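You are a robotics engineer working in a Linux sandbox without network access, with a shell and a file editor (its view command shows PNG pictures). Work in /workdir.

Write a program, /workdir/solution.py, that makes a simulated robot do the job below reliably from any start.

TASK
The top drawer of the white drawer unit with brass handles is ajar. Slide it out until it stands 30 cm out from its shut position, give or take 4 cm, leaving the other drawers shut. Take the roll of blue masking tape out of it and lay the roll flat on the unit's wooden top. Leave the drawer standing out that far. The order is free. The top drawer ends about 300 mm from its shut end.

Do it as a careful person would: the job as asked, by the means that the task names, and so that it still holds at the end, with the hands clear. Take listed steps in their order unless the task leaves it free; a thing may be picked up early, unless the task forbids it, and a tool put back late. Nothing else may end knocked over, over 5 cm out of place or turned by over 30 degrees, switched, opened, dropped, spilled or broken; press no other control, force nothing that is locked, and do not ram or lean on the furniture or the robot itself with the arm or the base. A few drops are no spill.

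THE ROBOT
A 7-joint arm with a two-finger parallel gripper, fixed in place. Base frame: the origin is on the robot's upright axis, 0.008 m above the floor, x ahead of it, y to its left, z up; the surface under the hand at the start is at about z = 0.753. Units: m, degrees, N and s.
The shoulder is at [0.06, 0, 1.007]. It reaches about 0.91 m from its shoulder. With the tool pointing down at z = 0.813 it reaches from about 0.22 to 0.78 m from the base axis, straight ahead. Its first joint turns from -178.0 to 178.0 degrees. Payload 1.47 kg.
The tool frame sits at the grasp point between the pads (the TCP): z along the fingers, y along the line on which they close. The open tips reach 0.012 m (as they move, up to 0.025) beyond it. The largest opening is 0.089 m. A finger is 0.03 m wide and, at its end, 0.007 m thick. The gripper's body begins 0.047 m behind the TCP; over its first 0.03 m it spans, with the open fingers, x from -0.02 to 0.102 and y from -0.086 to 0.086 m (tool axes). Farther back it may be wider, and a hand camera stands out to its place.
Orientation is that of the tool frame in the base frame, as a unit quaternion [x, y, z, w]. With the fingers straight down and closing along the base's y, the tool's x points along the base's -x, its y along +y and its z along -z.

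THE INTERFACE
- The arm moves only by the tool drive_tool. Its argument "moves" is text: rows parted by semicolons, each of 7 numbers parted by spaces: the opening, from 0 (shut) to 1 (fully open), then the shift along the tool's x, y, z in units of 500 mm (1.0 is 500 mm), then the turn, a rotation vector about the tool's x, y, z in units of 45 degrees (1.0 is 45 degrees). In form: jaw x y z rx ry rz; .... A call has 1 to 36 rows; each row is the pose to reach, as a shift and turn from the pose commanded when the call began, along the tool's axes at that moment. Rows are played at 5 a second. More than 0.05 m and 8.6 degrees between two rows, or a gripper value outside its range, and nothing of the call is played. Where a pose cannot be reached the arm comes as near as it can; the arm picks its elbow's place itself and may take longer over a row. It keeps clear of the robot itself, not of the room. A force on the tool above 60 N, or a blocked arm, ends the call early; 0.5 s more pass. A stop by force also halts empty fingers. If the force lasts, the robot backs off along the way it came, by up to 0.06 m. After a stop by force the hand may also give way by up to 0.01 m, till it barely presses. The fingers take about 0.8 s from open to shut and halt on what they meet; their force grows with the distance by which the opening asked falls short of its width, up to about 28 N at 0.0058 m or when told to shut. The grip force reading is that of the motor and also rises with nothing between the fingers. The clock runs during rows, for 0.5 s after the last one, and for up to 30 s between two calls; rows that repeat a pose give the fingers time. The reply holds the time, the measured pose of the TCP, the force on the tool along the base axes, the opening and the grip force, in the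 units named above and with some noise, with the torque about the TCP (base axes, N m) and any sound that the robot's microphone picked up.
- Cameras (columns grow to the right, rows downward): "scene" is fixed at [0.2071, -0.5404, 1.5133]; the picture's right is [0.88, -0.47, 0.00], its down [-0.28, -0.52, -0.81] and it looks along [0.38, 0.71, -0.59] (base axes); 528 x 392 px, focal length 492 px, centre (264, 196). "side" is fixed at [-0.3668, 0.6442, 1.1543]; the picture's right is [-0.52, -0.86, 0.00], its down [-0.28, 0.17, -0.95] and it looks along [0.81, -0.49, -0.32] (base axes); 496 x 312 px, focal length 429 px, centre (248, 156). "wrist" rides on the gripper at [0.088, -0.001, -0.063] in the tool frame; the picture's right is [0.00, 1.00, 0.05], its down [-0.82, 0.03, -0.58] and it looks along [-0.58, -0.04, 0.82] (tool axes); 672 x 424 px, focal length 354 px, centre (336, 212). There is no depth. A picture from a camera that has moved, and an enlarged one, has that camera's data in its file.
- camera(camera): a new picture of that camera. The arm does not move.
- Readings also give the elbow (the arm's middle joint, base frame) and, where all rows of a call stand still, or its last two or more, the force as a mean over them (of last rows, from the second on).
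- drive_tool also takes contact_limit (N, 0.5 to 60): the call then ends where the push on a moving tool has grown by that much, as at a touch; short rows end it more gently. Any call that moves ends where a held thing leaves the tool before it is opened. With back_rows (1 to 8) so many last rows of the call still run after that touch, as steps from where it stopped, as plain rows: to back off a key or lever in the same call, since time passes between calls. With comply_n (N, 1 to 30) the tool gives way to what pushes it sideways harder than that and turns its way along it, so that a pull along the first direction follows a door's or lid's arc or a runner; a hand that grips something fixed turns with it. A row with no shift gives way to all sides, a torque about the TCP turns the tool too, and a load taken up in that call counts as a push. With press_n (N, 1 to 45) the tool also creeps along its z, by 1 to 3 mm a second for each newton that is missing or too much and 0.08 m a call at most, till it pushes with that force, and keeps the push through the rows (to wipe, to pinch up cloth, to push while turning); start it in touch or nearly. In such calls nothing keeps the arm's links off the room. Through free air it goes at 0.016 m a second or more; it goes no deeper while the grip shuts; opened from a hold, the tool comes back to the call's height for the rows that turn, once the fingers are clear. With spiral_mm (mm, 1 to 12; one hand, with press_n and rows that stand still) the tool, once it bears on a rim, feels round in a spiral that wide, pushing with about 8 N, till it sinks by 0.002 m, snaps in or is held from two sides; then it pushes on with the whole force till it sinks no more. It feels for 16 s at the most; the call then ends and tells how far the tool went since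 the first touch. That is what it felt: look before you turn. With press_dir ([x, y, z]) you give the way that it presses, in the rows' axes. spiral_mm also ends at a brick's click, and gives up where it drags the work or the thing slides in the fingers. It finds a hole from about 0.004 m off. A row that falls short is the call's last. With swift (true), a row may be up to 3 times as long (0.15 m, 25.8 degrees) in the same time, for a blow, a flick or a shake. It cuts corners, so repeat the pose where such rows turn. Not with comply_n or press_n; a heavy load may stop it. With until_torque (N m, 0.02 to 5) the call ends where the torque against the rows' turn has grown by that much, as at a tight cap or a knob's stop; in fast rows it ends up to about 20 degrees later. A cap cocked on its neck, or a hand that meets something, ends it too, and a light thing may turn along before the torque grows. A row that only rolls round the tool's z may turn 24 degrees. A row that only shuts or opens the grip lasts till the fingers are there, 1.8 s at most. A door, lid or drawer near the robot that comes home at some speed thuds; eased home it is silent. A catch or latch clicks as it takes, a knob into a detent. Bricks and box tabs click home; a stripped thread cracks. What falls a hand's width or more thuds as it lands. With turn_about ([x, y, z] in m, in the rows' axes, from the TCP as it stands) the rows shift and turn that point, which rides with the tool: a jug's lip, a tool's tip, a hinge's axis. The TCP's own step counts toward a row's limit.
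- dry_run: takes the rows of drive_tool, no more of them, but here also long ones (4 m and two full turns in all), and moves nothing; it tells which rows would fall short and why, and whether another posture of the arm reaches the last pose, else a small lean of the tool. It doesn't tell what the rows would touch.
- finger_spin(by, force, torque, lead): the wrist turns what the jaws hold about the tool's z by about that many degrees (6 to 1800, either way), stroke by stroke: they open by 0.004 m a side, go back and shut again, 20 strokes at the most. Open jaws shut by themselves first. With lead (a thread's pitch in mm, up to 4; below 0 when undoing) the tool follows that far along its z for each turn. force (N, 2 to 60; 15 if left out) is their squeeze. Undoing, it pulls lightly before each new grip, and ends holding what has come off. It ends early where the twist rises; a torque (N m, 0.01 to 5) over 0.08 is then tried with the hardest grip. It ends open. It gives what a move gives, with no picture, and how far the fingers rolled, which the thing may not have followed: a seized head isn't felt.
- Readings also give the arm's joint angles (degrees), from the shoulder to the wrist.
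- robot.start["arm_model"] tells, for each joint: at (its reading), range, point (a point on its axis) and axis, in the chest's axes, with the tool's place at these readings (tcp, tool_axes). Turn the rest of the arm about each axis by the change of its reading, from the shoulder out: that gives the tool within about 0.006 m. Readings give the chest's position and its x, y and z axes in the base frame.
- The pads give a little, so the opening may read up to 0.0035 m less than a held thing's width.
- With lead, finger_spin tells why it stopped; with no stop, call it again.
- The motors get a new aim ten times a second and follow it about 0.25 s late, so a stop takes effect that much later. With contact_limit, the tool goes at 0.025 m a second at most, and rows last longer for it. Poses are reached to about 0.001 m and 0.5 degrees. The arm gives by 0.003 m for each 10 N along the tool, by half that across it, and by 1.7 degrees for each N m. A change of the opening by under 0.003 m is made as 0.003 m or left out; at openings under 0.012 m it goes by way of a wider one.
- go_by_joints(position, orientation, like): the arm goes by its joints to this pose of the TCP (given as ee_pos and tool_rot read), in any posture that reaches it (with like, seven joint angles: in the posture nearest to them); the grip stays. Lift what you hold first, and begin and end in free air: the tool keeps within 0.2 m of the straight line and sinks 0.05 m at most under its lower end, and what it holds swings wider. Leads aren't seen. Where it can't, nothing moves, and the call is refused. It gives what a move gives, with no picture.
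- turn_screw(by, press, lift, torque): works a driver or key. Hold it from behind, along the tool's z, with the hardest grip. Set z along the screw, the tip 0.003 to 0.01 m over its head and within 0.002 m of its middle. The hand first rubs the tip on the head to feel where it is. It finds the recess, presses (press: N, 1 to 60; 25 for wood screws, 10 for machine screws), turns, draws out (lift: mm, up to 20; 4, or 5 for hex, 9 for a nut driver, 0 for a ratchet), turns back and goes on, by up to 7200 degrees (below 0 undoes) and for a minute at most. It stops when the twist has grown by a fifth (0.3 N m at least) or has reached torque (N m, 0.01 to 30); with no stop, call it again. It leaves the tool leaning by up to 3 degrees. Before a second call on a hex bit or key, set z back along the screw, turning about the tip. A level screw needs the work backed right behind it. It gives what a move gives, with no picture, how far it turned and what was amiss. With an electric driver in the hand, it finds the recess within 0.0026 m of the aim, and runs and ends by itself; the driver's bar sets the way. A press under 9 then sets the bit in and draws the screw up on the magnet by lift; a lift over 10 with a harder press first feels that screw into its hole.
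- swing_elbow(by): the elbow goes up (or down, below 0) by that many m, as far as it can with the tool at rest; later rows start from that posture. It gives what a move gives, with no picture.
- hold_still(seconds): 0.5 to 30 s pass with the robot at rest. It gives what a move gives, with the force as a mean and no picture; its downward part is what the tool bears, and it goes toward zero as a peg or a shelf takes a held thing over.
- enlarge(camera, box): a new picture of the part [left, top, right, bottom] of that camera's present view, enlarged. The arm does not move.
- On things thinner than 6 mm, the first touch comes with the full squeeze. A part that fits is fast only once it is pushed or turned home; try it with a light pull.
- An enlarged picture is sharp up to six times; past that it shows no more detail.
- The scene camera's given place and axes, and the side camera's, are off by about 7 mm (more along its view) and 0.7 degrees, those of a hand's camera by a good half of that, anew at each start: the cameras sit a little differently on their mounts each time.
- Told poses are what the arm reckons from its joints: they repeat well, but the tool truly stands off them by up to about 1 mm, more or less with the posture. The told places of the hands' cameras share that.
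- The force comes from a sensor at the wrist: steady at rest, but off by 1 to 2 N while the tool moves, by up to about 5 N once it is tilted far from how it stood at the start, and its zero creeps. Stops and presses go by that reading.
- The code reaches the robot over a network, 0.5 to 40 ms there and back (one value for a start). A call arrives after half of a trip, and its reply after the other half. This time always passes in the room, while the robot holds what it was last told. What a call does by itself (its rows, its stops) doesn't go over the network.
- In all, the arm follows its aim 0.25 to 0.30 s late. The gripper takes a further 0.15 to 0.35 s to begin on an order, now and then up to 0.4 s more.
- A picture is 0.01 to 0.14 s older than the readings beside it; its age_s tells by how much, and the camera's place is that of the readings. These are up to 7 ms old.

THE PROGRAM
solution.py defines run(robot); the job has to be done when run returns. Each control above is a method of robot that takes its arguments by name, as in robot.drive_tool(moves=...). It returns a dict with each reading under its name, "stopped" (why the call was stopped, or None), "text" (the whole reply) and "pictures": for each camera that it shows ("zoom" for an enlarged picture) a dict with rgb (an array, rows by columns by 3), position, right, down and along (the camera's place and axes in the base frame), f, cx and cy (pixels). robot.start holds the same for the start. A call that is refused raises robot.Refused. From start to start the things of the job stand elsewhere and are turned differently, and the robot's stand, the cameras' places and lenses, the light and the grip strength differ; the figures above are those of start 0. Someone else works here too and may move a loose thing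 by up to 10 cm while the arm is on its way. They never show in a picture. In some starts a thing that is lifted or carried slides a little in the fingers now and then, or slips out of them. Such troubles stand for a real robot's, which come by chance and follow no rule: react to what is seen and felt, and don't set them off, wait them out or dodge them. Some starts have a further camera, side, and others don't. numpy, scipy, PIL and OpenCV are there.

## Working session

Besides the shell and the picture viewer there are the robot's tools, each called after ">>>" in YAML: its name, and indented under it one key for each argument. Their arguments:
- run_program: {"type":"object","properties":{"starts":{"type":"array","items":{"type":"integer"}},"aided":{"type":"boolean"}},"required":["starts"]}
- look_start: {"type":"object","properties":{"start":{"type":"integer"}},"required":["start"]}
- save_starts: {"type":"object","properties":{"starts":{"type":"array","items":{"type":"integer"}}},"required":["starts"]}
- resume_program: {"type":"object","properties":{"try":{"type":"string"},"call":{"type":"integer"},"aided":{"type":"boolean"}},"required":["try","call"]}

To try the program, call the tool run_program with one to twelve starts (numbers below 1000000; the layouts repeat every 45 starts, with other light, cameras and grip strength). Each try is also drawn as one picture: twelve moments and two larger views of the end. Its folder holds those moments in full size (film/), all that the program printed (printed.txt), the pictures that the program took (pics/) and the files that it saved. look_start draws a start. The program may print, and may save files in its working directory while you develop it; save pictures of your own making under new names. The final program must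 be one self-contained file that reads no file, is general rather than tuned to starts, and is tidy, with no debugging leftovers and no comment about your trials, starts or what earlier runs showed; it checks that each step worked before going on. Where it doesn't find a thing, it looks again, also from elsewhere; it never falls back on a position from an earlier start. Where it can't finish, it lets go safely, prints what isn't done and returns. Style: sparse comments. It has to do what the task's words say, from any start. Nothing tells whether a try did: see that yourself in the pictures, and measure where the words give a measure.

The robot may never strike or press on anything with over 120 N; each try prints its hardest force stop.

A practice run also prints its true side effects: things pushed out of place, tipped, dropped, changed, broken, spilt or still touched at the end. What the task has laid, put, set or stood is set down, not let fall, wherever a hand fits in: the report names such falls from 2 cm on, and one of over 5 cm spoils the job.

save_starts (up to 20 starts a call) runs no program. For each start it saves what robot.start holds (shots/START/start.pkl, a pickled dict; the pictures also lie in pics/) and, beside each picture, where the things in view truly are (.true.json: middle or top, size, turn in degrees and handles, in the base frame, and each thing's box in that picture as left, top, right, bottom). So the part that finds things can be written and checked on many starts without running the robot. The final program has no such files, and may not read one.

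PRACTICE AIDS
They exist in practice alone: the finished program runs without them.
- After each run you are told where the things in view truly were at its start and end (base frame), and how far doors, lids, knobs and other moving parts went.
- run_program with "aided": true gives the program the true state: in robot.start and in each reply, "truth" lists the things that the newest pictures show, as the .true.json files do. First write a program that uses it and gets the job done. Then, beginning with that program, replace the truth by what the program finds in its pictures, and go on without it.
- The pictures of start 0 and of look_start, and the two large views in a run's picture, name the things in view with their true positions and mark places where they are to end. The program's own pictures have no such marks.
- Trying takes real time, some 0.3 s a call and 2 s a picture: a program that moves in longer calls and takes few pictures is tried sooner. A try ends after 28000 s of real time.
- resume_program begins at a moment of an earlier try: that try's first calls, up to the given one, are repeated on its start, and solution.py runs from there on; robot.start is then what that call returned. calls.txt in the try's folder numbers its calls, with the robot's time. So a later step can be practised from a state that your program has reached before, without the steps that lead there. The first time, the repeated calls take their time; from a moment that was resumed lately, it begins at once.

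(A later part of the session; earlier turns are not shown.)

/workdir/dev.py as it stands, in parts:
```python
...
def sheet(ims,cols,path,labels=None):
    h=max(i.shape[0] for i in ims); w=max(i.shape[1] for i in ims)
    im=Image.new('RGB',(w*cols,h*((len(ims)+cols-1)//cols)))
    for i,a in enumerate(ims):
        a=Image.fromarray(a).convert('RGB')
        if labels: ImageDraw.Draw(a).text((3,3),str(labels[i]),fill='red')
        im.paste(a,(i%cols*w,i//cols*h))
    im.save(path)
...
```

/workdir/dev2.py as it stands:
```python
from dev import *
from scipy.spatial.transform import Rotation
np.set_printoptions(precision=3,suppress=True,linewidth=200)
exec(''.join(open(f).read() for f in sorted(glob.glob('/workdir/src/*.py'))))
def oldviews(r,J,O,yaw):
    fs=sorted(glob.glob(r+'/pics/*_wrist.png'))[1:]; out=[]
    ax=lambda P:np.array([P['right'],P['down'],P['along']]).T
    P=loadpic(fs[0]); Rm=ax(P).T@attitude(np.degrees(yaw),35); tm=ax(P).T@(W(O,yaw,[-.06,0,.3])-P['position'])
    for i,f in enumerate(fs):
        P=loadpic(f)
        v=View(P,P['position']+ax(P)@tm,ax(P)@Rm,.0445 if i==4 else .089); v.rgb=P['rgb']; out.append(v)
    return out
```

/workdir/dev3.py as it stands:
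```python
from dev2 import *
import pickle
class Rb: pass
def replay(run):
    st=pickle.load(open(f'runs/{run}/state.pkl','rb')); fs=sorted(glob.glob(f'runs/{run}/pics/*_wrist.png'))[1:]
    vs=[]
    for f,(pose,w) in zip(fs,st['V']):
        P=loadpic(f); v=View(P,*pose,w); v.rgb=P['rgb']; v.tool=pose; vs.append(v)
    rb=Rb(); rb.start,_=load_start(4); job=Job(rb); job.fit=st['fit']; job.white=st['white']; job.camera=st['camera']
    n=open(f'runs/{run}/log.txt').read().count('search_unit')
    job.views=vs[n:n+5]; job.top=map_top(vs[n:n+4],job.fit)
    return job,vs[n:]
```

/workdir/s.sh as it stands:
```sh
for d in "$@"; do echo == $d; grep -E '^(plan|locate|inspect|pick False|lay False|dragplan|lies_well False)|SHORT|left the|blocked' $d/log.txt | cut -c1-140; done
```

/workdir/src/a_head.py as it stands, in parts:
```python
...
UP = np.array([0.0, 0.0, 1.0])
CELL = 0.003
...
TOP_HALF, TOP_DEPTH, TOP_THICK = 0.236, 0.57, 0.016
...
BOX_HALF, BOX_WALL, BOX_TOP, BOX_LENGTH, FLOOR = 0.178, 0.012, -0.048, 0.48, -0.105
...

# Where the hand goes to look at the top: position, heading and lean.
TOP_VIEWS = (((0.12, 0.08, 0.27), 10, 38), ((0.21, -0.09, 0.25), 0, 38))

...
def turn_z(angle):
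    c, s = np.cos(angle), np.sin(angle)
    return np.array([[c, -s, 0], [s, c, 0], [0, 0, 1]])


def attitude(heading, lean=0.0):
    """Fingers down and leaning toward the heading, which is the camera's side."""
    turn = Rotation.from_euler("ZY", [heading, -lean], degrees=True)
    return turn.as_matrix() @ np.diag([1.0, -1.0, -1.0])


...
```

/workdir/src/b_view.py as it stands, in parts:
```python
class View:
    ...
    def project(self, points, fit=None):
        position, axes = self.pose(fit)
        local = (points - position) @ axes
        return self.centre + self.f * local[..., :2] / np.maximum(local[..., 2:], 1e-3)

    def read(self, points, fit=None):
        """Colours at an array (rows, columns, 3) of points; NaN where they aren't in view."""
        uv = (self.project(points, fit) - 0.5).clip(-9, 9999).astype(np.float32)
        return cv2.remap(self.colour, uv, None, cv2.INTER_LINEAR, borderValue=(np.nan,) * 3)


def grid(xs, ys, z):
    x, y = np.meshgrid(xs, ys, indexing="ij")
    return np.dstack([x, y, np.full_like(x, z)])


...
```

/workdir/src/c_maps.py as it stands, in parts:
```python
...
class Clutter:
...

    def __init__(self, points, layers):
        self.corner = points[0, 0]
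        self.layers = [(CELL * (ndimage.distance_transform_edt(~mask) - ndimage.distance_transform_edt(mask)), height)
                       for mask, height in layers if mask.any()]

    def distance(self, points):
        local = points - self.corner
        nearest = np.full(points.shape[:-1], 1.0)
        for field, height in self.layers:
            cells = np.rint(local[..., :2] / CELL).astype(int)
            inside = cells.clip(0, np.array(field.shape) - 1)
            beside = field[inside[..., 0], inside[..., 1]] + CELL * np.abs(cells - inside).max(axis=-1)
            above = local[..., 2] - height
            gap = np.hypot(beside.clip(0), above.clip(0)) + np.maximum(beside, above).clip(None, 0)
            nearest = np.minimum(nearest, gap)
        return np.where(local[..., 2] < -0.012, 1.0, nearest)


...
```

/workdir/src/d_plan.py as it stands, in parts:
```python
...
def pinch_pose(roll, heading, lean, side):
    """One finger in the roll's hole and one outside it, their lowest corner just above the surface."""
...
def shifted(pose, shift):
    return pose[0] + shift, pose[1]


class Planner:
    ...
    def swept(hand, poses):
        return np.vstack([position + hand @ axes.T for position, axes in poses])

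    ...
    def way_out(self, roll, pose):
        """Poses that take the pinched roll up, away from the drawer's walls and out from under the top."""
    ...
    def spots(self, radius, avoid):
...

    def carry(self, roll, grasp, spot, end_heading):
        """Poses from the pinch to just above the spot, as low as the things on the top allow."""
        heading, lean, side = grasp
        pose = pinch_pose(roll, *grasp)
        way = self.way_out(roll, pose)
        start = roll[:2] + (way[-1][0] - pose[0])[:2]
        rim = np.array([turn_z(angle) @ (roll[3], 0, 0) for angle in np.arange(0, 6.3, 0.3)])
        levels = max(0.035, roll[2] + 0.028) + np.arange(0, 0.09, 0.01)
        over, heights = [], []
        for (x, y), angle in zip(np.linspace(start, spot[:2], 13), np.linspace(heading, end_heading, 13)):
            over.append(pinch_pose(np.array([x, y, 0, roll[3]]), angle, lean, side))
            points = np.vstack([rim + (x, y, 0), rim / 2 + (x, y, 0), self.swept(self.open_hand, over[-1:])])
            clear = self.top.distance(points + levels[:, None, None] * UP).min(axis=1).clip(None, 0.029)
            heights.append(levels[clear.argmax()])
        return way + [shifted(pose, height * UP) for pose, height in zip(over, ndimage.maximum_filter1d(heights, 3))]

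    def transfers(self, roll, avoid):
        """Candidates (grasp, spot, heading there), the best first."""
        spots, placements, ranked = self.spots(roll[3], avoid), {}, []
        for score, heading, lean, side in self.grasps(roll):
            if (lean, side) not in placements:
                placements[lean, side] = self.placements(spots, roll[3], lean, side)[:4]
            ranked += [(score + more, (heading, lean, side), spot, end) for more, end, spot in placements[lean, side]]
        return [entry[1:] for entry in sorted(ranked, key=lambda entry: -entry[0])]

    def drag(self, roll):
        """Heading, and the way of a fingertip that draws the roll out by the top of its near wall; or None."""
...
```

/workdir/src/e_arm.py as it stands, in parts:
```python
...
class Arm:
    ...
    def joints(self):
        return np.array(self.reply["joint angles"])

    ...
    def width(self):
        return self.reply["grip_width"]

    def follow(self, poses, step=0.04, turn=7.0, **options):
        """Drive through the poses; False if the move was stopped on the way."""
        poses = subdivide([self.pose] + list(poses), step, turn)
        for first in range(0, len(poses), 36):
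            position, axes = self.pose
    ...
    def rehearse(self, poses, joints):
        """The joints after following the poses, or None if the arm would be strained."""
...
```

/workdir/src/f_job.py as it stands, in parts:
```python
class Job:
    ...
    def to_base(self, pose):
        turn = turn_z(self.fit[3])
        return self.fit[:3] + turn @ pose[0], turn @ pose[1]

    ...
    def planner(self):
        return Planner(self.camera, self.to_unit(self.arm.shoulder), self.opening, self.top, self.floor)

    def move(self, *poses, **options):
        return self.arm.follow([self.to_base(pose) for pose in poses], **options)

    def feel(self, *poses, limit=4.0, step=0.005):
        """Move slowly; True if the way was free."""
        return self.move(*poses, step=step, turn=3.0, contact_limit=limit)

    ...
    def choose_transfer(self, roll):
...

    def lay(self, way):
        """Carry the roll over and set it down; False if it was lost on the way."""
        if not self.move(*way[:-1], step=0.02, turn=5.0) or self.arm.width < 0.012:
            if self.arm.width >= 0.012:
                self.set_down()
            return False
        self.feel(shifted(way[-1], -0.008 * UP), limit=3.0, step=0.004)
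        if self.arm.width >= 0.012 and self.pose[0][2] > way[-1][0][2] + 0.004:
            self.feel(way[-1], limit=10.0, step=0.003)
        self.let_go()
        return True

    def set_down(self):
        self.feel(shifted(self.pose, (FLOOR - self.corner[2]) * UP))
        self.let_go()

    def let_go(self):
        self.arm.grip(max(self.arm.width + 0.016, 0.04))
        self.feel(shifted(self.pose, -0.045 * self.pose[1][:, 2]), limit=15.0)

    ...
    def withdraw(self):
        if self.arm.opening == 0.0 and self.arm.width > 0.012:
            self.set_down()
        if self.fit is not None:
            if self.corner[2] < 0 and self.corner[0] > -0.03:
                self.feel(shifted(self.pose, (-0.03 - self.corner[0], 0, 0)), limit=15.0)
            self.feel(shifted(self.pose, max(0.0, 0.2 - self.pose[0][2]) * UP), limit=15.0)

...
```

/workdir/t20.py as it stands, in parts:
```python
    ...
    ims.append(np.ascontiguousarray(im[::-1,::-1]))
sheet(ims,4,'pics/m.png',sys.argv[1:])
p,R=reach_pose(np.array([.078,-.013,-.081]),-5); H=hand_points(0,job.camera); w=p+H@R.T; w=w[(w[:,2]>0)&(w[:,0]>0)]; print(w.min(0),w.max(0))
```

```bash
cd /workdir && python - <<'E'
import re
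s=open('src/c_maps.py').read()
old=s[s.index("    def __init__(self, points, layers):"):s.index("    def distance(self, points):")]
new='''    def __init__(self, points, layers):
        self.corner = points[0, 0] - (4 * CELL, 4 * CELL, 0)
        padded = [(np.pad(np.pad(mask, 3, "edge"), 1), height) for mask, height in layers if mask.any()]
        self.layers = [(CELL * (ndimage.distance_transform_edt(~mask) - ndimage.distance_transform_edt(mask)), height)
                       for mask, height in padded]

'''
open('src/c_maps.py','w').write(s.replace(old,new))
E
python t24.py | head -22; ls -d runs/02[2-8]_* | while read d; do [ -f $d/state.pkl ] && echo -n "${d#runs/} "; done; echo; sh s.sh runs/028_start2 runs/028_start14 runs/028_start8
```

```text
87 [(np.float64(0.02293885075001015), 30, 20, 1), (np.float64(0.022857904242680336), 40, 20, 1), (np.float64(0.022650851375912454), 50, 20, 1), (np.float64(0.022440027756759663), 60, 20, 1), (np.float64(0.022225635458086326), 70, 20, 1)]
402
[[ 0.316 -0.156  0.   ]
 [ 0.316 -0.15   0.   ]
 [ 0.316 -0.144  0.   ]
 [ 0.316 -0.138  0.   ]
 [ 0.322 -0.156  0.   ]] [0.058 0.058 0.058 0.058 0.058]
348
((30, 20, 1), array([ 0.316, -0.156,  0.   ,  0.055]), 0)
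((40, 20, 1), array([ 0.316, -0.156,  0.   ,  0.055]), 0)
((30, 20, 1), array([ 0.316, -0.138,  0.   ,  0.055]), 15)
((40, 20, 1), array([ 0.316, -0.138,  0.   ,  0.055]), 15)
((50, 20, 1), array([ 0.316, -0.156,  0.   ,  0.055]), 0)
((50, 20, 1), array([ 0.316, -0.138,  0.   ,  0.055]), 15)
((60, 20, 1), array([ 0.316, -0.156,  0.   ,  0.055]), 0)
((60, 20, 1), array([ 0.316, -0.138,  0.   ,  0.055]), 15)
((70, 20, 1), array([ 0.316, -0.156,  0.   ,  0.055]), 0)
((70, 20, 1), array([ 0.316, -0.138,  0.   ,  0.055]), 15)
True
[-0.434 -0.225  0.22 ]
[(np.float64(0.02293885075001015), 30, 20, 1), (np.float64(0.022857904242680336), 40, 20, 1), (np.float64(0.022650851375912454), 50, 20, 1), (np.float64(0.022440027756759663), 60, 20, 1), (np.float64(0.022225635458086326), 70, 20, 1), (np.float64(0.022008060507608257), 80, 20, 1), (np.float64(0.021938469853287276), 30, 35, 1), (np.float64(0.02185700460288423), 40, 35, 1), (np.float64(0.021787877030854316), 90, 20, 1), (np.float64(0.02176987034417622), 10, 35, -1), (np.float64(0.021737731847940894), 20, 35, 1), (np.float64(0.02169470619173442), -40, 20, -1), (np.float64(0.02164863036513043), 50, 35, 1), (np.float64(0.021565830967197944), 100, 20, 1), (np.float64(0.021559894668315996), 0, 35, -1), (np.float64(0.02154060164544328), 10, 35, 1), (np.float64(0.021510726678333193), -30, 20, -1), (np.float64(0.021472133662014684), -50, 20, -1), (np.float64(0.02143649499204403), 60, 35, 1), (np.float64(0.021346810496839175), 0, 35, 1), (np.float64(0.021346245600019503), -10, 35, -1), (np.float64(0.0213428009972136), 110, 20, 1), (np.float64(0.021220860651651973), 70, 35, 1), (np.float64(0.02115602666997566), -10, 35, 1), (np.float64(0.02112926414337455), -20, 35, -1), (np.float64(0.021119739383121304), 120, 20, 1), (np.float64(0.021002179464861354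), 80, 35, 1), (np.float64(0.020909482922642796), -30, 35, -1), (np.float64(0.020897600793841883), 130, 20, 1), (np.float64(0.02078109165714965), 90, 35, 1), (np.float64(0.020687615450924297), -40, 35, -1), (np.float64(0.02055840158397599), 100, 35, 1), (np.float64(0.020464522279937978), -50, 35, -1), (np.float64(0.02044698829365621), 60, 0, 1), (np.float64(0.02033503071944163), 110, 35, 1), (np.float64(0.02023505981552222), 70, 0, 1), (np.float64(0.02001969676543802), 80, 0, 1), (np.float64(0.019801343725294542), 90, 0, 1), (np.float64(0.0195806281944142), 100, 0, 1), (np.float64(0.019358337126416936), 110, 0, 1), (np.float64(0.0191516108451792), 20, 35, -1), (np.float64(0.01913537136007266), 120, 0, 1), (np.float64(0.01891268238588479), 130, 0, 1), (np.float64(0.018691200777045263), 140, 0, 1), (np.float64(0.018621889287014467), 30, 35, -1), (np.float64(0.01847176809777893), 150, 0, 1), (np.float64(0.01827676997147838), 50, 0, 1), (np.float64(0.01825508305271291), 160, 0, 1), (np.float64(0.018042373840117653), 180, 0, -1), (np.float64(0.018041668542572515), 170, 0, 1), (np.float64(0.017868634224413503), -20, 35, 1), (np.float64(0.017831860934285404), 180, 0, 1), (np.float64(0.017298385244034386), -30, 35, 1), (np.float64(0.016732731173768035), -40, 35, 1), (np.float64(0.01562305238655682), 40, 35, -1), (np.float64(0.01430867339443246), 140, 20, 1), (np.float64(0.013739313029861552), 20, 20, 1), (np.float64(0.013701766762003822), 120, 35, 1), (np.float64(0.013487317614115207), -50, 0, -1), (np.float64(0.013134524455938388), -20, 20, -1), (np.float64(0.012938410176753392), 30, 45, 1), (np.float64(0.012856863640702388), 40, 45, 1), (np.float64(0.012769642710273442), 10, 45, -1), (np.float64(0.012737484193322188), 20, 45, 1), (np.float64(0.012648282415967072), 50, 45, 1),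 (np.float64(0.012559459690981056), 0, 45, -1), (np.float64(0.012540183265314343), 10, 45, 1), (np.float64(0.012435941774836163), 60, 45, 1), (np.float64(0.012346241727741757), 0, 45, 1), (np.float64(0.012345608865546937), -10, 45, -1), (np.float64(0.01222011345697428), 70, 45, 1), (np.float64(0.01215532971838064), -10, 45, 1), (np.float64(0.01212844128068157), -20, 45, -1), (np.float64(0.012001260043545198), 80, 45, 1), (np.float64(0.011967074610728667), -20, 45, 1), (np.float64(0.01190850011920421), -30, 45, -1), (np.float64(0.011781077290019861), -30, 45, 1), (np.float64(0.011780032124565487), 90, 45, 1), (np.float64(0.011686508857091544), -40, 45, -1), (np.float64(0.01155724309026935), 100, 45, 1), (np.float64(0.011463336141346456), -50, 45, -1), (np.float64(0.009589235936740164), 20, 45, -1), (np.float64(0.009230692853316312), 170, 0, -1), (np.float64(0.008560365471163183), 30, 45, -1), (np.float64(0.006622703449644704), 40, 45, -1), (np.float64(0.006362436804152449), 110, 45, 1), (np.float64(0.005596923706689588), -40, 45, 1)]
[[-175.  175.]
022_start4 023_start0 023_start12 023_start17 023_start3 023_start6 023_start7 024_start13 024_start19 024_start20 024_start3 024_start6 024_start9 025_start13 025_start19 025_start20 025_start3 025_start6 025_start9 026_start19 026_start54 027_start1 027_start21 027_start22 027_start23 027_start24 027_start25 027_start26 027_start27 027_start28 027_start29 028_start14 028_start15 028_start18 028_start2 028_start5 028_start8 
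== runs/028_start2
locate_roll [-0.148  0.031 -0.105  0.054] opening 0.300 
plan ((10, 20), (30, 20), array([0.172, 0.108, 0.   , 0.054]), 'h 0.095') 2.5s
locate DROP at 0.05 [0.054 0.079 0.095]
inspect_top [ 0.046  0.057 -0.001  0.055] opening 0.300 
locate_roll [ 0.046  0.057 -0.001  0.055] opening 0.300 
plan ((30, 20), (30, 20), array([0.172, 0.108, 0.   , 0.055]), 'h 0.095') 2.4s
pick False opening 0.300 
inspect_top [ 0.125  0.114 -0.002  0.055] opening 0.300 
locate_roll [ 0.125  0.114 -0.002  0.055] opening 0.300 
plan ((-10, 0), (-15, 0), array([0.064, 0.03 , 0.   , 0.055]), 'h 0.095') 0.7s
inspect_top [0.069 0.03  0.    0.055] opening 0.300 
== runs/028_start14
locate_roll [-0.064 -0.022 -0.105  0.058] opening 0.300 
plan ((110, 20), (30, 20), array([0.064, 0.   , 0.   , 0.058]), 'h 0.095') 2.1s
locate DROP at -0.012 [-0.01  -0.012  0.035]
locate_roll [-0.161  0.03  -0.105  0.058] opening 0.300 
plan ((-10, 20), (90, 20), array([0.208, 0.018, 0.   , 0.058]), 'h 0.095') 1.4s
inspect_top [0.214 0.016 0.004 0.058] opening 0.300 
== runs/028_start8
locate_roll [ 0.02   0.05  -0.105  0.058] opening 0.300 
locate_roll [-0.009  0.05  -0.105  0.058] opening 0.330 
plan ((-30, 35), (-15, 35), array([ 0.388, -0.162,  0.   ,  0.058]), 'h 0.055') 1.2s
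locate DROP at -0.012 [-0.01   0.021  0.063]
locate_roll [-0.131 -0.048 -0.105  0.058] opening 0.330 
plan ((10, 20), (30, 20), array([0.064, 0.006, 0.   , 0.058]), 'h 0.095') 1.9s
inspect_top [0.069 0.002 0.002 0.058] opening 0.330 
```

View /workdir/runs/028_start14/film.png

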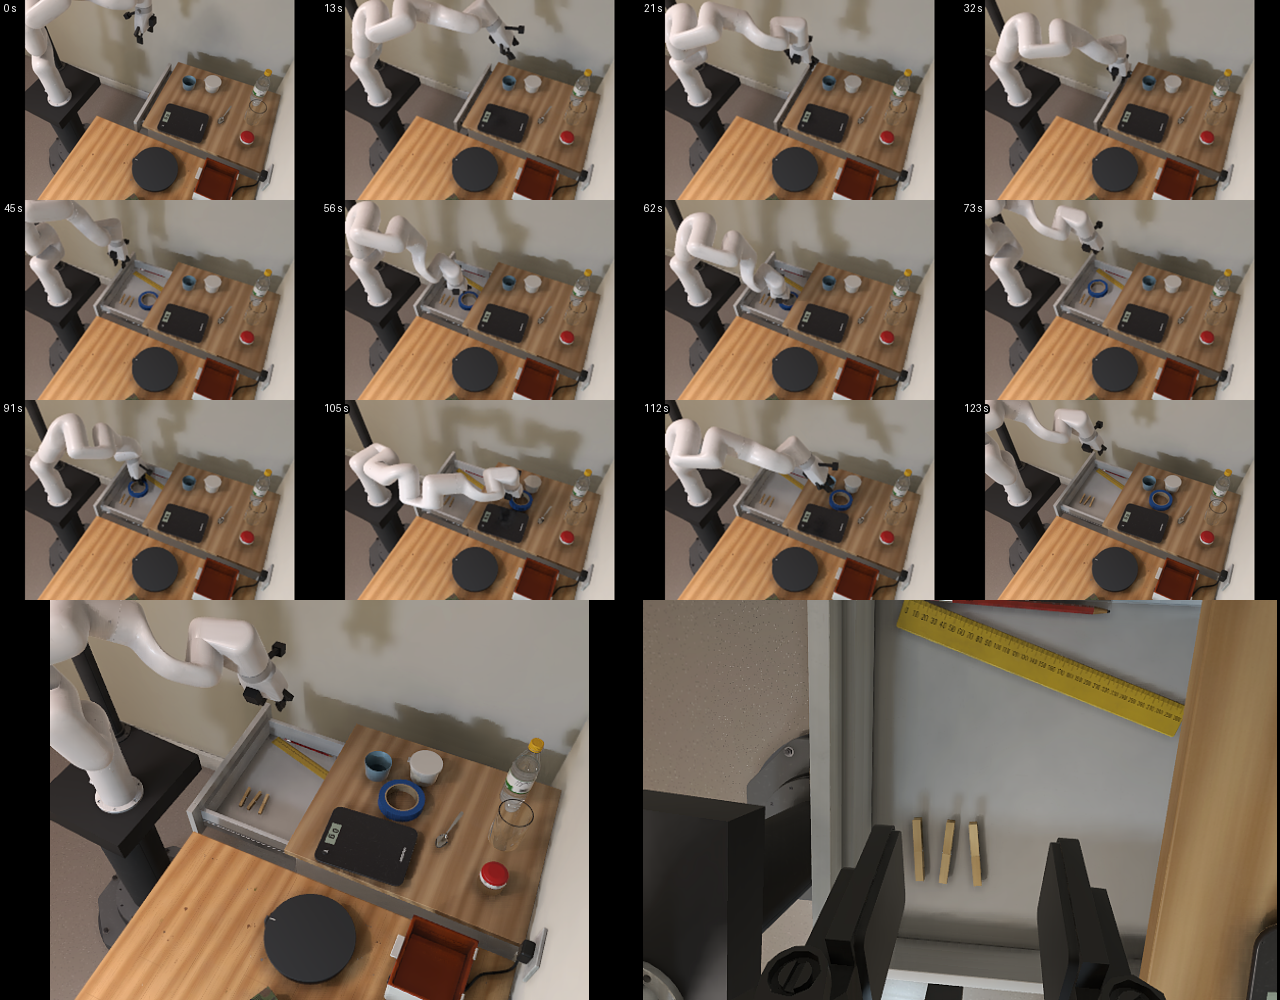

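View /workdir/runs/028_start2/film.png

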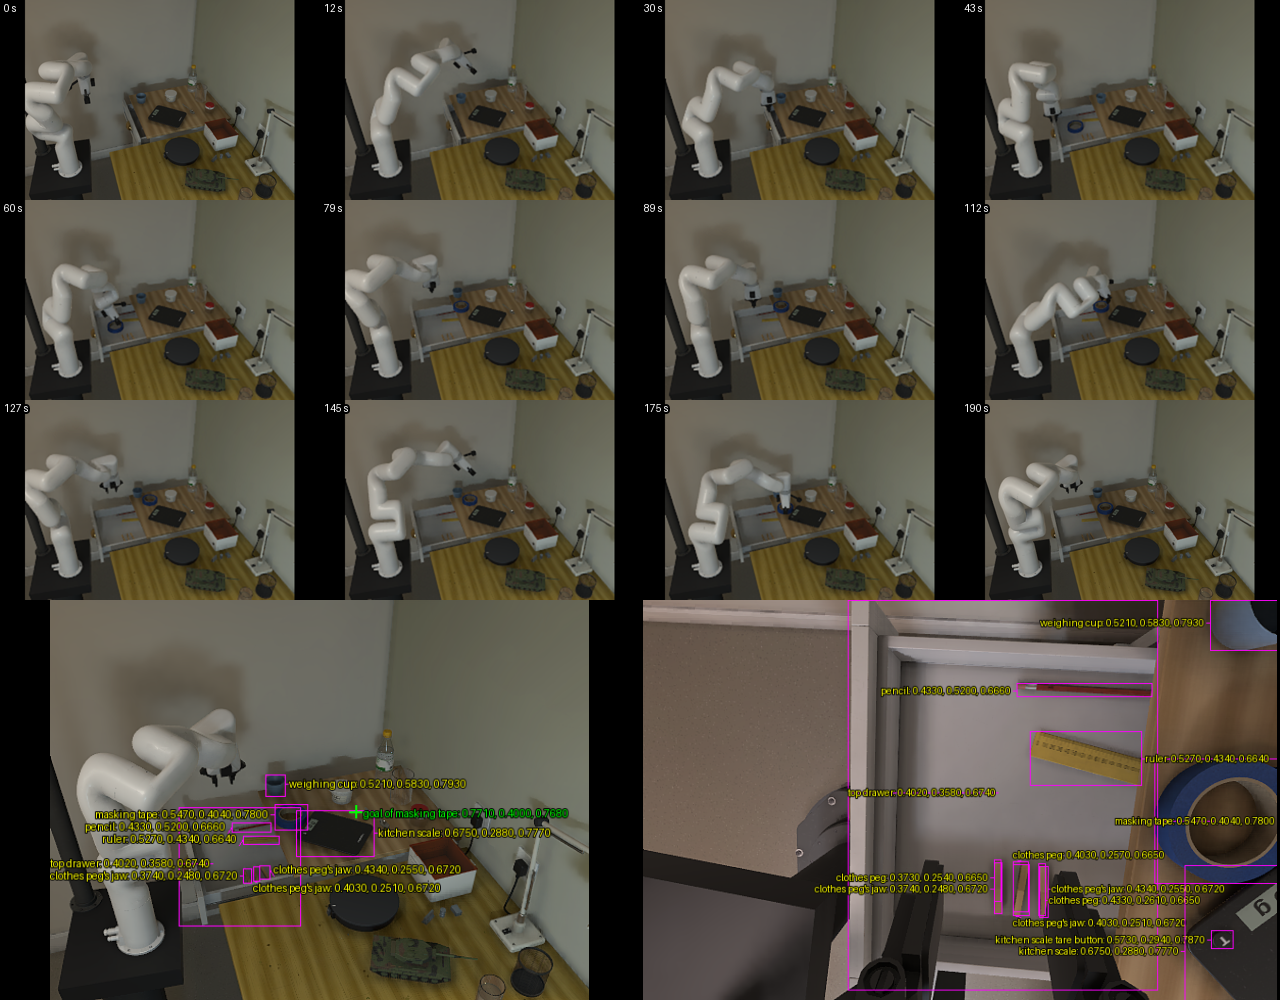

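```bash
cd /workdir && sed -n '/DROP/,$p' runs/028_start2/log.txt | cut -c1-150; cat t8.py; python t8.py 028_start2 12 24
```

```text
locate DROP at 0.05 [0.054 0.079 0.095]
    79.2 [-0.151  0.02   0.221] miss 1 [ 13 -15  32 131  32  52 -70] F [0.2, 0.3, 0.1] w 0.0   
  pic 10
 seen opening 0.29713521800537324
 find_roll (None, 0.0)
    84.2 [-0.16  -0.     0.059] miss 1 [ 12   5  47 142 -51  33 -75] F [-0.4, -0.2, 0.2] w 0.0   
  pic 11
    89.3 [-0.15 -0.    0.12] miss 1 [  5   2  47 129  -2  50 -33] F [-0.3, 0.2, 0.4] w 0.0   
 find_roll (None, 0.0)
    92.9 [-0.    -0.     0.301] miss 1 [-18  -8  63 116 -22  42  52] F [-0.8, -0.2, 0.3] w 0.0   
  pic 12
    95.7 [0.12  0.081 0.27 ] miss 1 [  3  34  56  86 -62  52  62] F [-0.4, -0.1, 0.3] w 0.0   
  pic 13
    98.9 [ 0.211 -0.091  0.249] miss 1 [-14  34  54  89 -62  45  56] F [-0.7, -0.4, 0.4] w 0.0   
  pic 14
 find_roll (array([0.046, 0.057, 0.001, 0.055]), 0.7)
    102.6 [-0.004 -0.023  0.2  ] miss 1 [-28  -8  67 134 -38  15  59] F [-0.5, -0.2, 0.7] w 0.0   
  pic 15
    105.5 [-0.005  0.137  0.2  ] miss 1 [  6  29  61 105 -74  51  87] F [-0.7, -0.3, 0.6] w 0.0   
  pic 16
 find_roll (array([ 0.046,  0.057, -0.001,  0.055]), 0.68)
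inspect_top [ 0.046  0.057 -0.001  0.055] opening 0.300 
locate_roll [ 0.046  0.057 -0.001  0.055] opening 0.300 
plan ((30, 20), (30, 20), array([0.172, 0.108, 0.   , 0.055]), 'h 0.095') 2.4s
    112.1 [0.063 0.018 0.101] miss 1 [-16  46  66 105 -62  46  41] F [-0.3, 0.1, 0.4] w 0.0445   
  pic 17
 find_roll (array([ 0.047,  0.058, -0.001,  0.055]), 0.73)
    118.4 [0.063 0.018 0.033] miss 1 [ 23  32  16 110 -25  20  21] F [-0.1, 0.2, 0.4] w 0.0445 4.0  
    120.2 [0.063 0.018 0.033] miss 0 [ 23  32  16 110 -25  20  21] F [-0.1, 0.3, 0.6] w 0.0   
    121.8 [0.063 0.018 0.033] miss 0 [ 23  32  16 110 -25  20  21] F [-0.1, 0.3, 0.4] w 0.0451   
    123.5 [0.063 0.018 0.06 ] miss 1 [ 22  29  18 110 -23  23  19] F [0.0, 0.1, 0.2] w 0.0451 8.0  
    124.3 [0.063 0.017 0.06 ] miss 1 [ 21  29  19 110 -22  23  19] F [-0.6, 0.2, 0.3] w 0.0451 15.0  
pick False opening 0.300 
    127.3 [-0.151  0.021  0.22 ] miss 2 [  8 -16  36 131  34  53 -71] F [0.1, 0.6, 0.4] w 0.0451   
  pic 18
 seen opening 0.29713521800537324
 find_roll (None, 0.0)
    132.2 [-0.16   0.001  0.059] miss 1 [  5   6  54 141 -53  35 -74] F [-0.5, -0.4, -0.2] w 0.0451   
  pic 19
    137.2 [-0.15 -0.    0.12] miss 0 [  1   1  50 130  -1  50 -34] F [0.0, 0.3, 0.3] w 0.0451   
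 find_roll (None, 0.0)
    140.8 [-0.001  0.001  0.3  ] miss 2 [-29 -13  72 116 -14  41  47] F [-0.9, -0.1, 0.3] w 0.0451   
  pic 20
    143.8 [0.121 0.08  0.27 ] miss 1 [-95 -31 129  91  11  34  23] F [-0.8, 0.0, 0.6] w 0.0451   
  pic 21
    146.8 [ 0.209 -0.09   0.25 ] miss 1 [-113  -32  131   93   18   30   12] F [-0.6, -0.2, 0.2] w 0.0451   
  pic 22
 find_roll (array([ 0.126,  0.114, -0.001,  0.055]), 0.71)
    150.2 [ 0.076 -0.02   0.2  ] miss 1 [-82 -19 117 123   4  11  22] F [-0.6, -0.1, 0.4] w 0.0451   
  pic 23
    153.4 [0.076 0.141 0.2  ] miss 1 [-88 -38 129  96  10  25  32] F [-0.6, 0.2, 0.5] w 0.0451   
  pic 24
 find_roll (array([ 0.125,  0.114, -0.002,  0.055]), 0.73)
inspect_top [ 0.125  0.114 -0.002  0.055] opening 0.300 
locate_roll [ 0.125  0.114 -0.002  0.055] opening 0.300 
plan ((-10, 0), (-15, 0), array([0.064, 0.03 , 0.   , 0.055]), 'h 0.095') 0.7s
    157.9 [0.119 0.073 0.096] miss 1 [-124  -60  144   50   31   78   33] F [0.1, 0.3, 0.2] w 0.0451   
  pic 25
 find_roll (array([ 0.124,  0.114, -0.002,  0.055]), 0.76)
    162.7 [0.118 0.073 0.027] miss 1 [-124  -64  147   53   31   71   32] F [0.1, 0.3, 0.3] w 0.0451 4.0  
    164.5 [0.118 0.074 0.027] miss 0 [-124  -64  147   53   31   71   32] F [0.0, 0.5, 0.2] w 0.0192   
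pick True opening 0.300 
    168.7 [ 0.052 -0.011  0.125] miss 1 [-112  -35  139   90   24   64   31] F [0.0, 0.6, -0.5] w 0.0192   
    174.5 [ 0.055 -0.01   0.028] miss 6 [-113  -43  143   94   31   54   27] F [0.0, 0.2, 0.7] w 0.0192 3.0 in row 26: the force on the tool changed b
    175.9 [ 0.054 -0.011  0.028] miss 1 [-113  -43  143   94   31   54   27] F [0.1, 0.4, 0.4] w 0.0403   
    178.5 [ 0.054 -0.01   0.073] miss 1 [-111  -40  140   92   29   59   28] F [0.1, 0.3, 0.0] w 0.0403 15.0  
lay True opening 0.300 
    181.1 [ 0.014 -0.05   0.2  ] miss 1 [-73   7 110 132 -60  21  70] F [-0.4, -0.1, 0.4] w 0.0403   
  pic 26
    184.1 [0.014 0.109 0.199] miss 1 [-81 -22 128 113 -17  21  53] F [-0.5, 0.3, 0.4] w 0.0403   
  pic 27
 find_roll (array([0.069, 0.03 , 0.   , 0.055]), 0.75)
inspect_top [0.069 0.03  0.    0.055] opening 0.300 
lies_well True opening 0.300 
    188.8 [-0.151  0.02   0.22 ] miss 1 [-80  21 131 133   0  45 -46] F [0.4, 0.6, 0.4] w 0.0403   
  pic 28
 seen opening 0.29813521800537324
set_drawer None opening 0.300 
from dev import *
import sys
fs=sorted(glob.glob(f'runs/{sys.argv[1]}/pics/*_wrist.png'))[int(sys.argv[2]):int(sys.argv[3])]
sheet([cv2.resize(loadpic(f)['rgb'],(448,283),interpolation=cv2.INTER_AREA) for f in fs],3,'pics/w.png',[os.path.basename(f) for f in fs])
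```

View /workdir/pics/w.png

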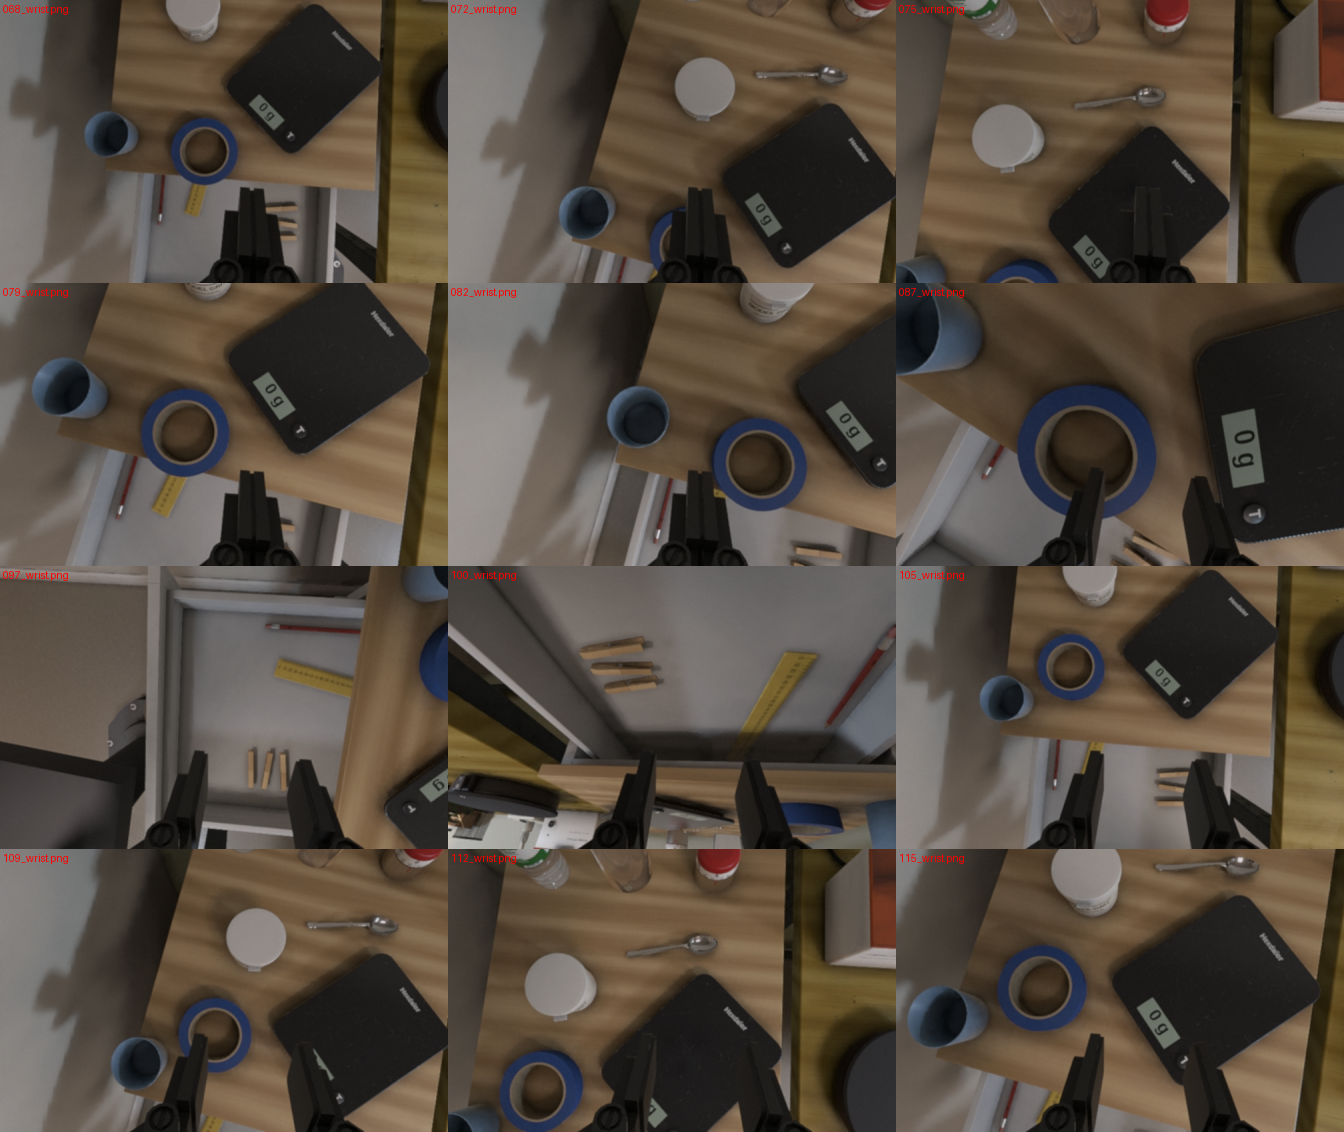

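```bash
cd /workdir && python - <<'E'
s=open('src/d_plan.py').read()
old=s[s.index("    def carry(self, roll, grasp, spot, end_heading):"):s.index("    def transfers(self, roll, avoid):")]
new='''    def route(self, start, end, outline):
        """A curve for the roll's middle that passes beside the things on the top rather than over them."""
        straight = np.linspace(start, end, 13) * (1, 1, 0)
        bulge = np.sin(np.linspace(0, np.pi, 13))
        routes = [straight] + [straight + np.outer(bulge * (y - straight[:, 1]), (0, 1, 0))
                               for y in (0.0, 0.04, -0.04, 0.08, -0.08)]
        return max(routes, key=lambda route: self.top.distance(route[:, None] + outline + 0.031 * UP)
                   .min(axis=1).clip(0, CARRY_GAP).sum())

    def carry(self, roll, grasp, spot, end_heading):
        """Poses from the pinch to just above the spot, as low as the things on the top allow."""
        heading, lean, side = grasp
        pose = pinch_pose(roll, *grasp)
        way = self.way_out(roll, pose)
        outline = np.array([turn_z(angle) @ (share * roll[3], 0, 0) for angle in np.arange(0, 6.3, 0.3) for share in (0.5, 1)])
        route = self.route(roll[:3] + way[-1][0] - pose[0], spot[:3], outline)
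        levels = max(0.035, roll[2] + 0.028) + np.arange(0, 0.09, 0.01)
        over, heights = [], []
        for middle, angle in zip(route, np.linspace(heading, end_heading, len(route))):
            over.append(pinch_pose(np.r_[middle, roll[3]], angle, lean, side))
            points = np.vstack([middle + outline - DROOP * UP, self.swept(self.open_hand, over[-1:])])
            clear = self.top.distance(points + levels[:, None, None] * UP).min(axis=1).clip(None, CARRY_GAP)
            heights.append(levels[clear.argmax()])
        return way + [shifted(pose, height * UP) for pose, height in zip(over, ndimage.maximum_filter1d(heights, 3))]

'''
open('src/d_plan.py','w').write(s.replace(old,new))
s=open('src/a_head.py').read()
s=s.replace("""
# Where the hand goes""","""
# Room kept round the carried roll, and how far it may sag in the fingers.
CARRY_GAP, DROOP = 0.012, 0.017

# Where the hand goes""")
open('src/a_head.py','w').write(s)
s=open('src/f_job.py').read()
old=s[s.index("    def lay(self, way):"):s.index("    def set_down(self):")]
new='''    def lay(self, way):
        """Carry the roll over and set it down; False if it was lost on the way."""
        if not (self.move(*way[:-1], step=0.02, turn=5.0) and self.arm.holding):
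            if self.arm.holding:
                self.set_down()
            return False
        self.feel(shifted(way[-1], -0.008 * UP), limit=3.0, step=0.004)
        if self.arm.holding and self.pose[0][2] > way[-1][0][2] + 0.004:
            self.feel(way[-1], limit=10.0, step=0.003)
        arrived = self.arm.holding
        self.let_go()
        return arrived

'''
s=s.replace(old,new)
s=s.replace("        if self.arm.opening == 0.0 and self.arm.width > 0.012:\n            self.set_down()","        if self.arm.holding:\n            self.set_down()")
open('src/f_job.py','w').write(s)
s=open('src/e_arm.py').read()
s=s.replace('''        return self.reply["grip_width"]
''','''        return self.reply["grip_width"]

    @property
    def holding(self):
        return self.opening == 0.0 and self.width > 0.012
''')
open('src/e_arm.py','w').write(s)
E
cat > t25.py <<'E'
from dev3 import *
import sys
from multiprocessing import Pool
def one(run):
    job,vs=replay(run); job.opening=.31
    q=np.array([20,-26,0,142,0,48,-50.]); q[0]=np.degrees(job.fit[3])+40
    job.arm.reply=dict(job.arm.reply); job.arm.reply['joint angles']=job.arm.rehearse([job.to_base((np.array([-.15,0,.12]),attitude(80)))],q)
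    out=run+'\n'
    for x in (.02,-.03,-.075,-.14,-.215):
        row=''
        for y in (.12,0,-.12):
            roll=np.array([x,y,FLOOR,.058]); p=job.choose_transfer(roll)
            if p:
                R=p[0][-1][1]; h=[w[0][2]-p[1][-1][0][2] for w in p[1]]
                row+='%5d/%2d (%.2f %5.2f) %2d %2d |'%(round(np.degrees(np.arctan2(R[1,0],R[0,0]))),round(np.degrees(np.arcsin(R[2,0]))),*p[2][:2],round(1000*max(h)),round(1000*h[-2]))
            else: d=job.planner().drag(roll); row+=('   d%4d'%d[0] if d and x>-.07 else '    NONE')+' '*20+'|'
        out+='%6.3f'%x+row+'\n'
    return out
with Pool(2) as P: print(*P.map(one,sys.argv[1:],1))
E
export OMP_NUM_THREADS=1 OPENBLAS_NUM_THREADS=1; time python t25.py 028_start5 028_start2 028_start14 028_start8
```

```text
028_start5
 0.020   d  -5                    |   d -10                    |   d -10                    |
-0.030  -10/35 (0.32 -0.15) 55 55 |  -50/35 (0.32 -0.15) 55 55 |   d -10                    |
-0.075   90/20 (0.32 -0.15) 55 55 |   10/20 (0.32 -0.15) 55 55 |   80/20 (0.32 -0.15) 55 55 |
-0.140   20/20 (0.32 -0.15) 55 55 |   60/20 (0.32 -0.15) 55 55 |  -30/20 (0.32 -0.15) 55 55 |
-0.215   90/20 (0.32 -0.15) 55 55 |   80/20 (0.32 -0.15) 55 55 |  100/20 (0.32 -0.15) 55 55 |
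 028_start2
 0.020   d  -5                    |    0/45 (0.06  0.03) 95 95 |   d -10                    |
-0.030  -20/20 (0.18  0.14) 95 95 |  -10/20 (0.18  0.14) 95 95 |   70/20 (0.06  0.03) 95 95 |
-0.075   10/20 (0.18  0.14) 95 95 |  -10/20 (0.18  0.14) 95 95 |   70/20 (0.06  0.03) 95 95 |
-0.140   90/20 (0.18  0.14) 95 95 |   10/20 (0.18  0.14) 95 95 |   90/20 (0.18  0.14) 95 95 |
-0.215  100/20 (0.18  0.14) 95 95 |  100/20 (0.18  0.14) 95 95 |   90/20 (0.18  0.14) 95 95 |
 028_start14
 0.020    0/45 (0.06  0.00) 95 95 |    0/45 (0.06  0.00) 95 95 |   d -10                    |
-0.030  -40/20 (0.06  0.00) 95 95 |   60/35 (0.06  0.00) 95 95 |    0/35 (0.06  0.00) 95 95 |
-0.075   90/20 (0.06  0.00) 95 95 |   80/20 (0.06  0.00) 95 95 |   50/20 (0.06  0.00) 95 95 |
-0.140  100/20 (0.06  0.00) 95 95 |    0/20 (0.06  0.00) 95 95 |    0/20 (0.06  0.00) 95 95 |
-0.215  160/20 (0.06  0.00) 95 95 |  -40/20 (0.06  0.00) 95 95 |  -40/20 (0.06  0.00) 95 95 |
 028_start8
 0.020    0/45 (0.39 -0.16) 55 55 |    0/45 (0.39 -0.17) 55 55 |   d -10                    |
-0.030   10/35 (0.39 -0.16) 55 55 |  -10/35 (0.39 -0.16) 55 55 |  -10/35 (0.06  0.01) 95 95 |
-0.075   10/35 (0.39 -0.16) 55 55 |  -20/35 (0.39 -0.16) 55 55 |   70/20 (0.06  0.01) 95 95 |
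-0.140   80/35 (0.39 -0.16) 55 55 |   70/35 (0.39 -0.16) 55 55 |  -10/20 (0.06  0.01) 95 95 |
-0.215   80/35 (0.39 -0.16) 55 55 |   80/35 (0.39 -0.16) 55 55 |  -40/20 (0.06  0.01) 95 95 |

real	0m44.964s
user	1m24.906s
sys	0m0.393s
```

```bash
cd /workdir && python - <<'E'
s=open('src/a_head.py').read()
s=s.replace("CARRY_GAP, DROOP = 0.012, 0.017","CARRY_GAP, DROOP = 0.005, 0.024")
open('src/a_head.py','w').write(s)
s=open('src/d_plan.py').read()
s=s.replace("""points = np.vstack([middle + outline - DROOP * UP, self.swept(self.open_hand, over[-1:])])""","""points = np.vstack([middle + outline, self.swept(self.open_hand, over[-1:])]) - DROOP * UP""")
s=s.replace("""        return max(routes, key=lambda route: self.top.distance(route[:, None] + outline + 0.031 * UP)
                   .min(axis=1).clip(0, CARRY_GAP).sum())
""","""        gaps = self.top.distance(np.array(routes)[:, :, None] + outline + 0.031 * UP).min(axis=2)
        return routes[gaps.clip(0, 0.012).sum(axis=1).argmax()]
""")
open('src/d_plan.py','w').write(s)
E
python - <<'E'
import json,glob
for f in sorted(glob.glob('/workdir/shots/*/pics/*scene*.true.json'))[:4]:
    t=json.load(open(f)); 
    for o in (t if isinstance(t,list) else t.get('things',t)):
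        s=str(o if isinstance(t,list) else o)
        if 'cup' in s: print(s[:200])
E
export OMP_NUM_THREADS=1 OPENBLAS_NUM_THREADS=1; time python t25.py 028_start5 028_start2 028_start14 028_start8 028_start15 028_start18 022_start4 023_start0 023_start12 023_start17 023_start7 025_start13 025_start19 025_start20 025_start3 025_start6 025_start9 027_start1 027_start2{1,2,3,4,5,6,7,8,9} > cov.txt; grep -c NONE cov.txt; grep -B3 NONE cov.txt; grep -A4 start cov.txt | awk '/start/{n=$1} /^-0.140/{print n, $0}'
```

```text
{'name': 'weighing cup', 'centre': [0.674, 0.35, 0.799], 'size': [0.072, 0.072, 0.05], 'yaw': -91.0, 'tilt': 0, 'foot_top_z': [0.774, 0.825], 'box': [244, 152, 272, 183]}
{'name': 'weighing cup', 'centre': [0.667, 0.321, 0.8], 'size': [0.072, 0.072, 0.05], 'yaw': -124.0, 'tilt': 0, 'foot_top_z': [0.775, 0.825], 'box': [291, 150, 317, 178]}
0
028_start5 -0.140   20/20 (0.32 -0.15) 55 55 |   60/20 (0.32 -0.15) 55 55 |  -30/20 (0.32 -0.15) 55 55 |
028_start2 -0.140   90/20 (0.18  0.14) 95 95 |   10/20 (0.18  0.14) 55 55 |   90/20 (0.18  0.14) 55 55 |
028_start14 -0.140  100/20 (0.06  0.00) 35 35 |    0/20 (0.06  0.00) 35 35 |    0/20 (0.06  0.00) 35 35 |
028_start8 -0.140   80/35 (0.39 -0.16) 55 55 |   70/35 (0.39 -0.16) 55 55 |  -10/20 (0.06  0.01) 35 35 |
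028_start15 -0.140   90/35 (0.31 -0.17) 55 55 |   20/35 (0.31 -0.17) 55 55 |  -10/35 (0.31 -0.17) 55 55 |
028_start18 -0.140   70/35 (0.30  0.04) 55 55 |   70/35 (0.30  0.04) 55 55 |  -40/35 (0.31  0.02) 55 55 |
022_start4 -0.140   20/20 (0.17  0.06) 55 55 |   70/20 (0.17  0.06) 55 55 |   90/20 (0.17  0.06) 55 55 |
023_start0 -0.140   30/35 (0.38 -0.17) 95 95 |   90/35 (0.38 -0.17) 55 55 |  -20/35 (0.38 -0.17) 55 55 |
023_start12 -0.140   20/20 (0.27  0.00) 55 35 |   60/20 (0.27  0.00) 55 55 |   90/20 (0.27  0.00) 55 55 |
023_start17 -0.140    0/45 (0.31  0.05) 55 55 |   50/45 (0.31  0.05) 55 55 |  -50/45 (0.32  0.05) 85 55 |
023_start7 -0.140   90/20 (0.20  0.17) 95 95 |    0/20 (0.20  0.17) 95 95 |  -30/20 (0.20  0.17) 95 95 |
025_start13 -0.140   20/20 (0.21  0.16) 95 95 |   60/20 (0.21  0.16) 95 95 |   90/20 (0.21  0.16) 95 95 |
025_start19 -0.140   90/20 (0.06  0.05) 35 35 |    0/20 (0.06  0.05) 35 35 |    0/20 (0.06  0.05) 35 35 |
025_start20 -0.140   20/20 (0.22  0.04) 55 35 |   60/20 (0.22  0.04) 55 35 |   90/20 (0.22  0.04) 55 55 |
025_start3 -0.140   20/35 (0.37 -0.17) 55 55 |   80/35 (0.37 -0.17) 55 55 |  -30/35 (0.38 -0.17) 55 55 |
025_start6 -0.140  110/20 (0.06  0.18) 35 35 |   30/20 (0.06  0.18) 35 35 |  -20/20 (0.06  0.18) 35 35 |
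025_start9 -0.140  100/20 (0.26 -0.16) 55 55 |   20/20 (0.26 -0.16) 55 55 |  -10/20 (0.26 -0.16) 55 55 |
027_start1 -0.140  100/20 (0.20  0.16) 95 95 |   20/20 (0.20  0.16) 95 95 |  -10/20 (0.20  0.16) 95 95 |
027_start21 -0.140   70/45 (0.32  0.08) 55 55 |   60/45 (0.32  0.08) 55 55 |  -50/45 (0.33  0.05) 55 55 |
027_start22 -0.140   70/35 (0.29  0.04) 55 55 |   60/35 (0.29  0.04) 55 55 |  -10/35 (0.27  0.03) 85 45 |
027_start23 -0.140   90/35 (0.17  0.17) 95 95 |   10/35 (0.17  0.17) 95 95 |    0/35 (0.17  0.17) 95 95 |
027_start24 -0.140  100/20 (0.08  0.08) 35 35 |   20/20 (0.08  0.08) 35 35 |    0/20 (0.08  0.08) 35 35 |
027_start25 -0.140  100/20 (0.07  0.16) 35 35 |   20/20 (0.07  0.16) 35 35 |  -10/20 (0.07  0.16) 35 35 |
027_start26 -0.140   60/35 (0.32  0.05) 55 55 |   70/35 (0.32  0.05) 55 55 |  -50/35 (0.33  0.04) 55 55 |
027_start27 -0.140  100/20 (0.08  0.06) 35 35 |   20/20 (0.08  0.06) 35 35 |  -20/20 (0.08  0.06) 35 35 |
027_start28 -0.140   90/20 (0.09  0.06) 35 35 |   10/20 (0.09  0.06) 35 35 |    0/20 (0.09  0.06) 35 35 |
027_start29 -0.140   90/35 (0.36 -0.16) 55 55 |   90/35 (0.36 -0.16) 55 55 |  -30/35 (0.36 -0.16) 55 55 |
real	5m7.521s
user	10m6.572s
sys	0m0.556s
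```

```bash
cd /workdir && cat > t26.py <<'E'
from dev3 import *
import sys
ims=[]
for run in sys.argv[1:]:
    job,vs=replay(run); job.opening=.31
    pts=grid(np.arange(-0.15, 0.52, CELL/2), np.arange(- TOP_HALF, TOP_HALF, CELL/2), 0.0)
    im=None
    for v in (vs[0],vs[1],vs[2]):
        i2=cv2.remap(v.rgb,v.project(pts,job.fit).astype(np.float32),None,cv2.INTER_NEAREST)
        im=i2 if im is None else np.where(im.sum(2,keepdims=True)>0,im,i2)
    im=np.ascontiguousarray(im)
    for z,c in ((0,(0,255,0)),(.04,(255,255,0)),(.1,(255,0,0))):
        cs,_=cv2.findContours((job.top.distance(pts+z*UP)<0).astype(np.uint8),cv2.RETR_LIST,cv2.CHAIN_APPROX_NONE); cv2.drawContours(im,cs,-1,c,1)
    P=job.planner(); roll=np.array([-.12,0,FLOOR,.057]); g,spot,h=P.transfers(roll,[])[0]
    outline = np.array([turn_z(angle) @ (share * roll[3], 0, 0) for angle in np.arange(0, 6.3, 0.3) for share in (0.5, 1)])
    px=lambda p:(int((p[1]+TOP_HALF)/CELL*2),int((p[0]+.15)/CELL*2))
    for m in P.route(roll[:3],spot[:3],outline): cv2.circle(im,px(m),int(roll[3]/CELL*2),(0,128,255),1)
    S=P.spots(roll[3],[])
    for p,sc in zip(*S):
        if sc>S[1].max()-.015: cv2.circle(im,px(p),1,(255,0,255),-1)
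    ims.append(np.ascontiguousarray(im[::-1,::-1]))
sheet(ims,4,'pics/m.png',sys.argv[1:])
E
python t26.py 023_start7 025_start13 027_start1 027_start23 028_start2 023_start0 027_start22 025_start20
```

```text
(no output)
```

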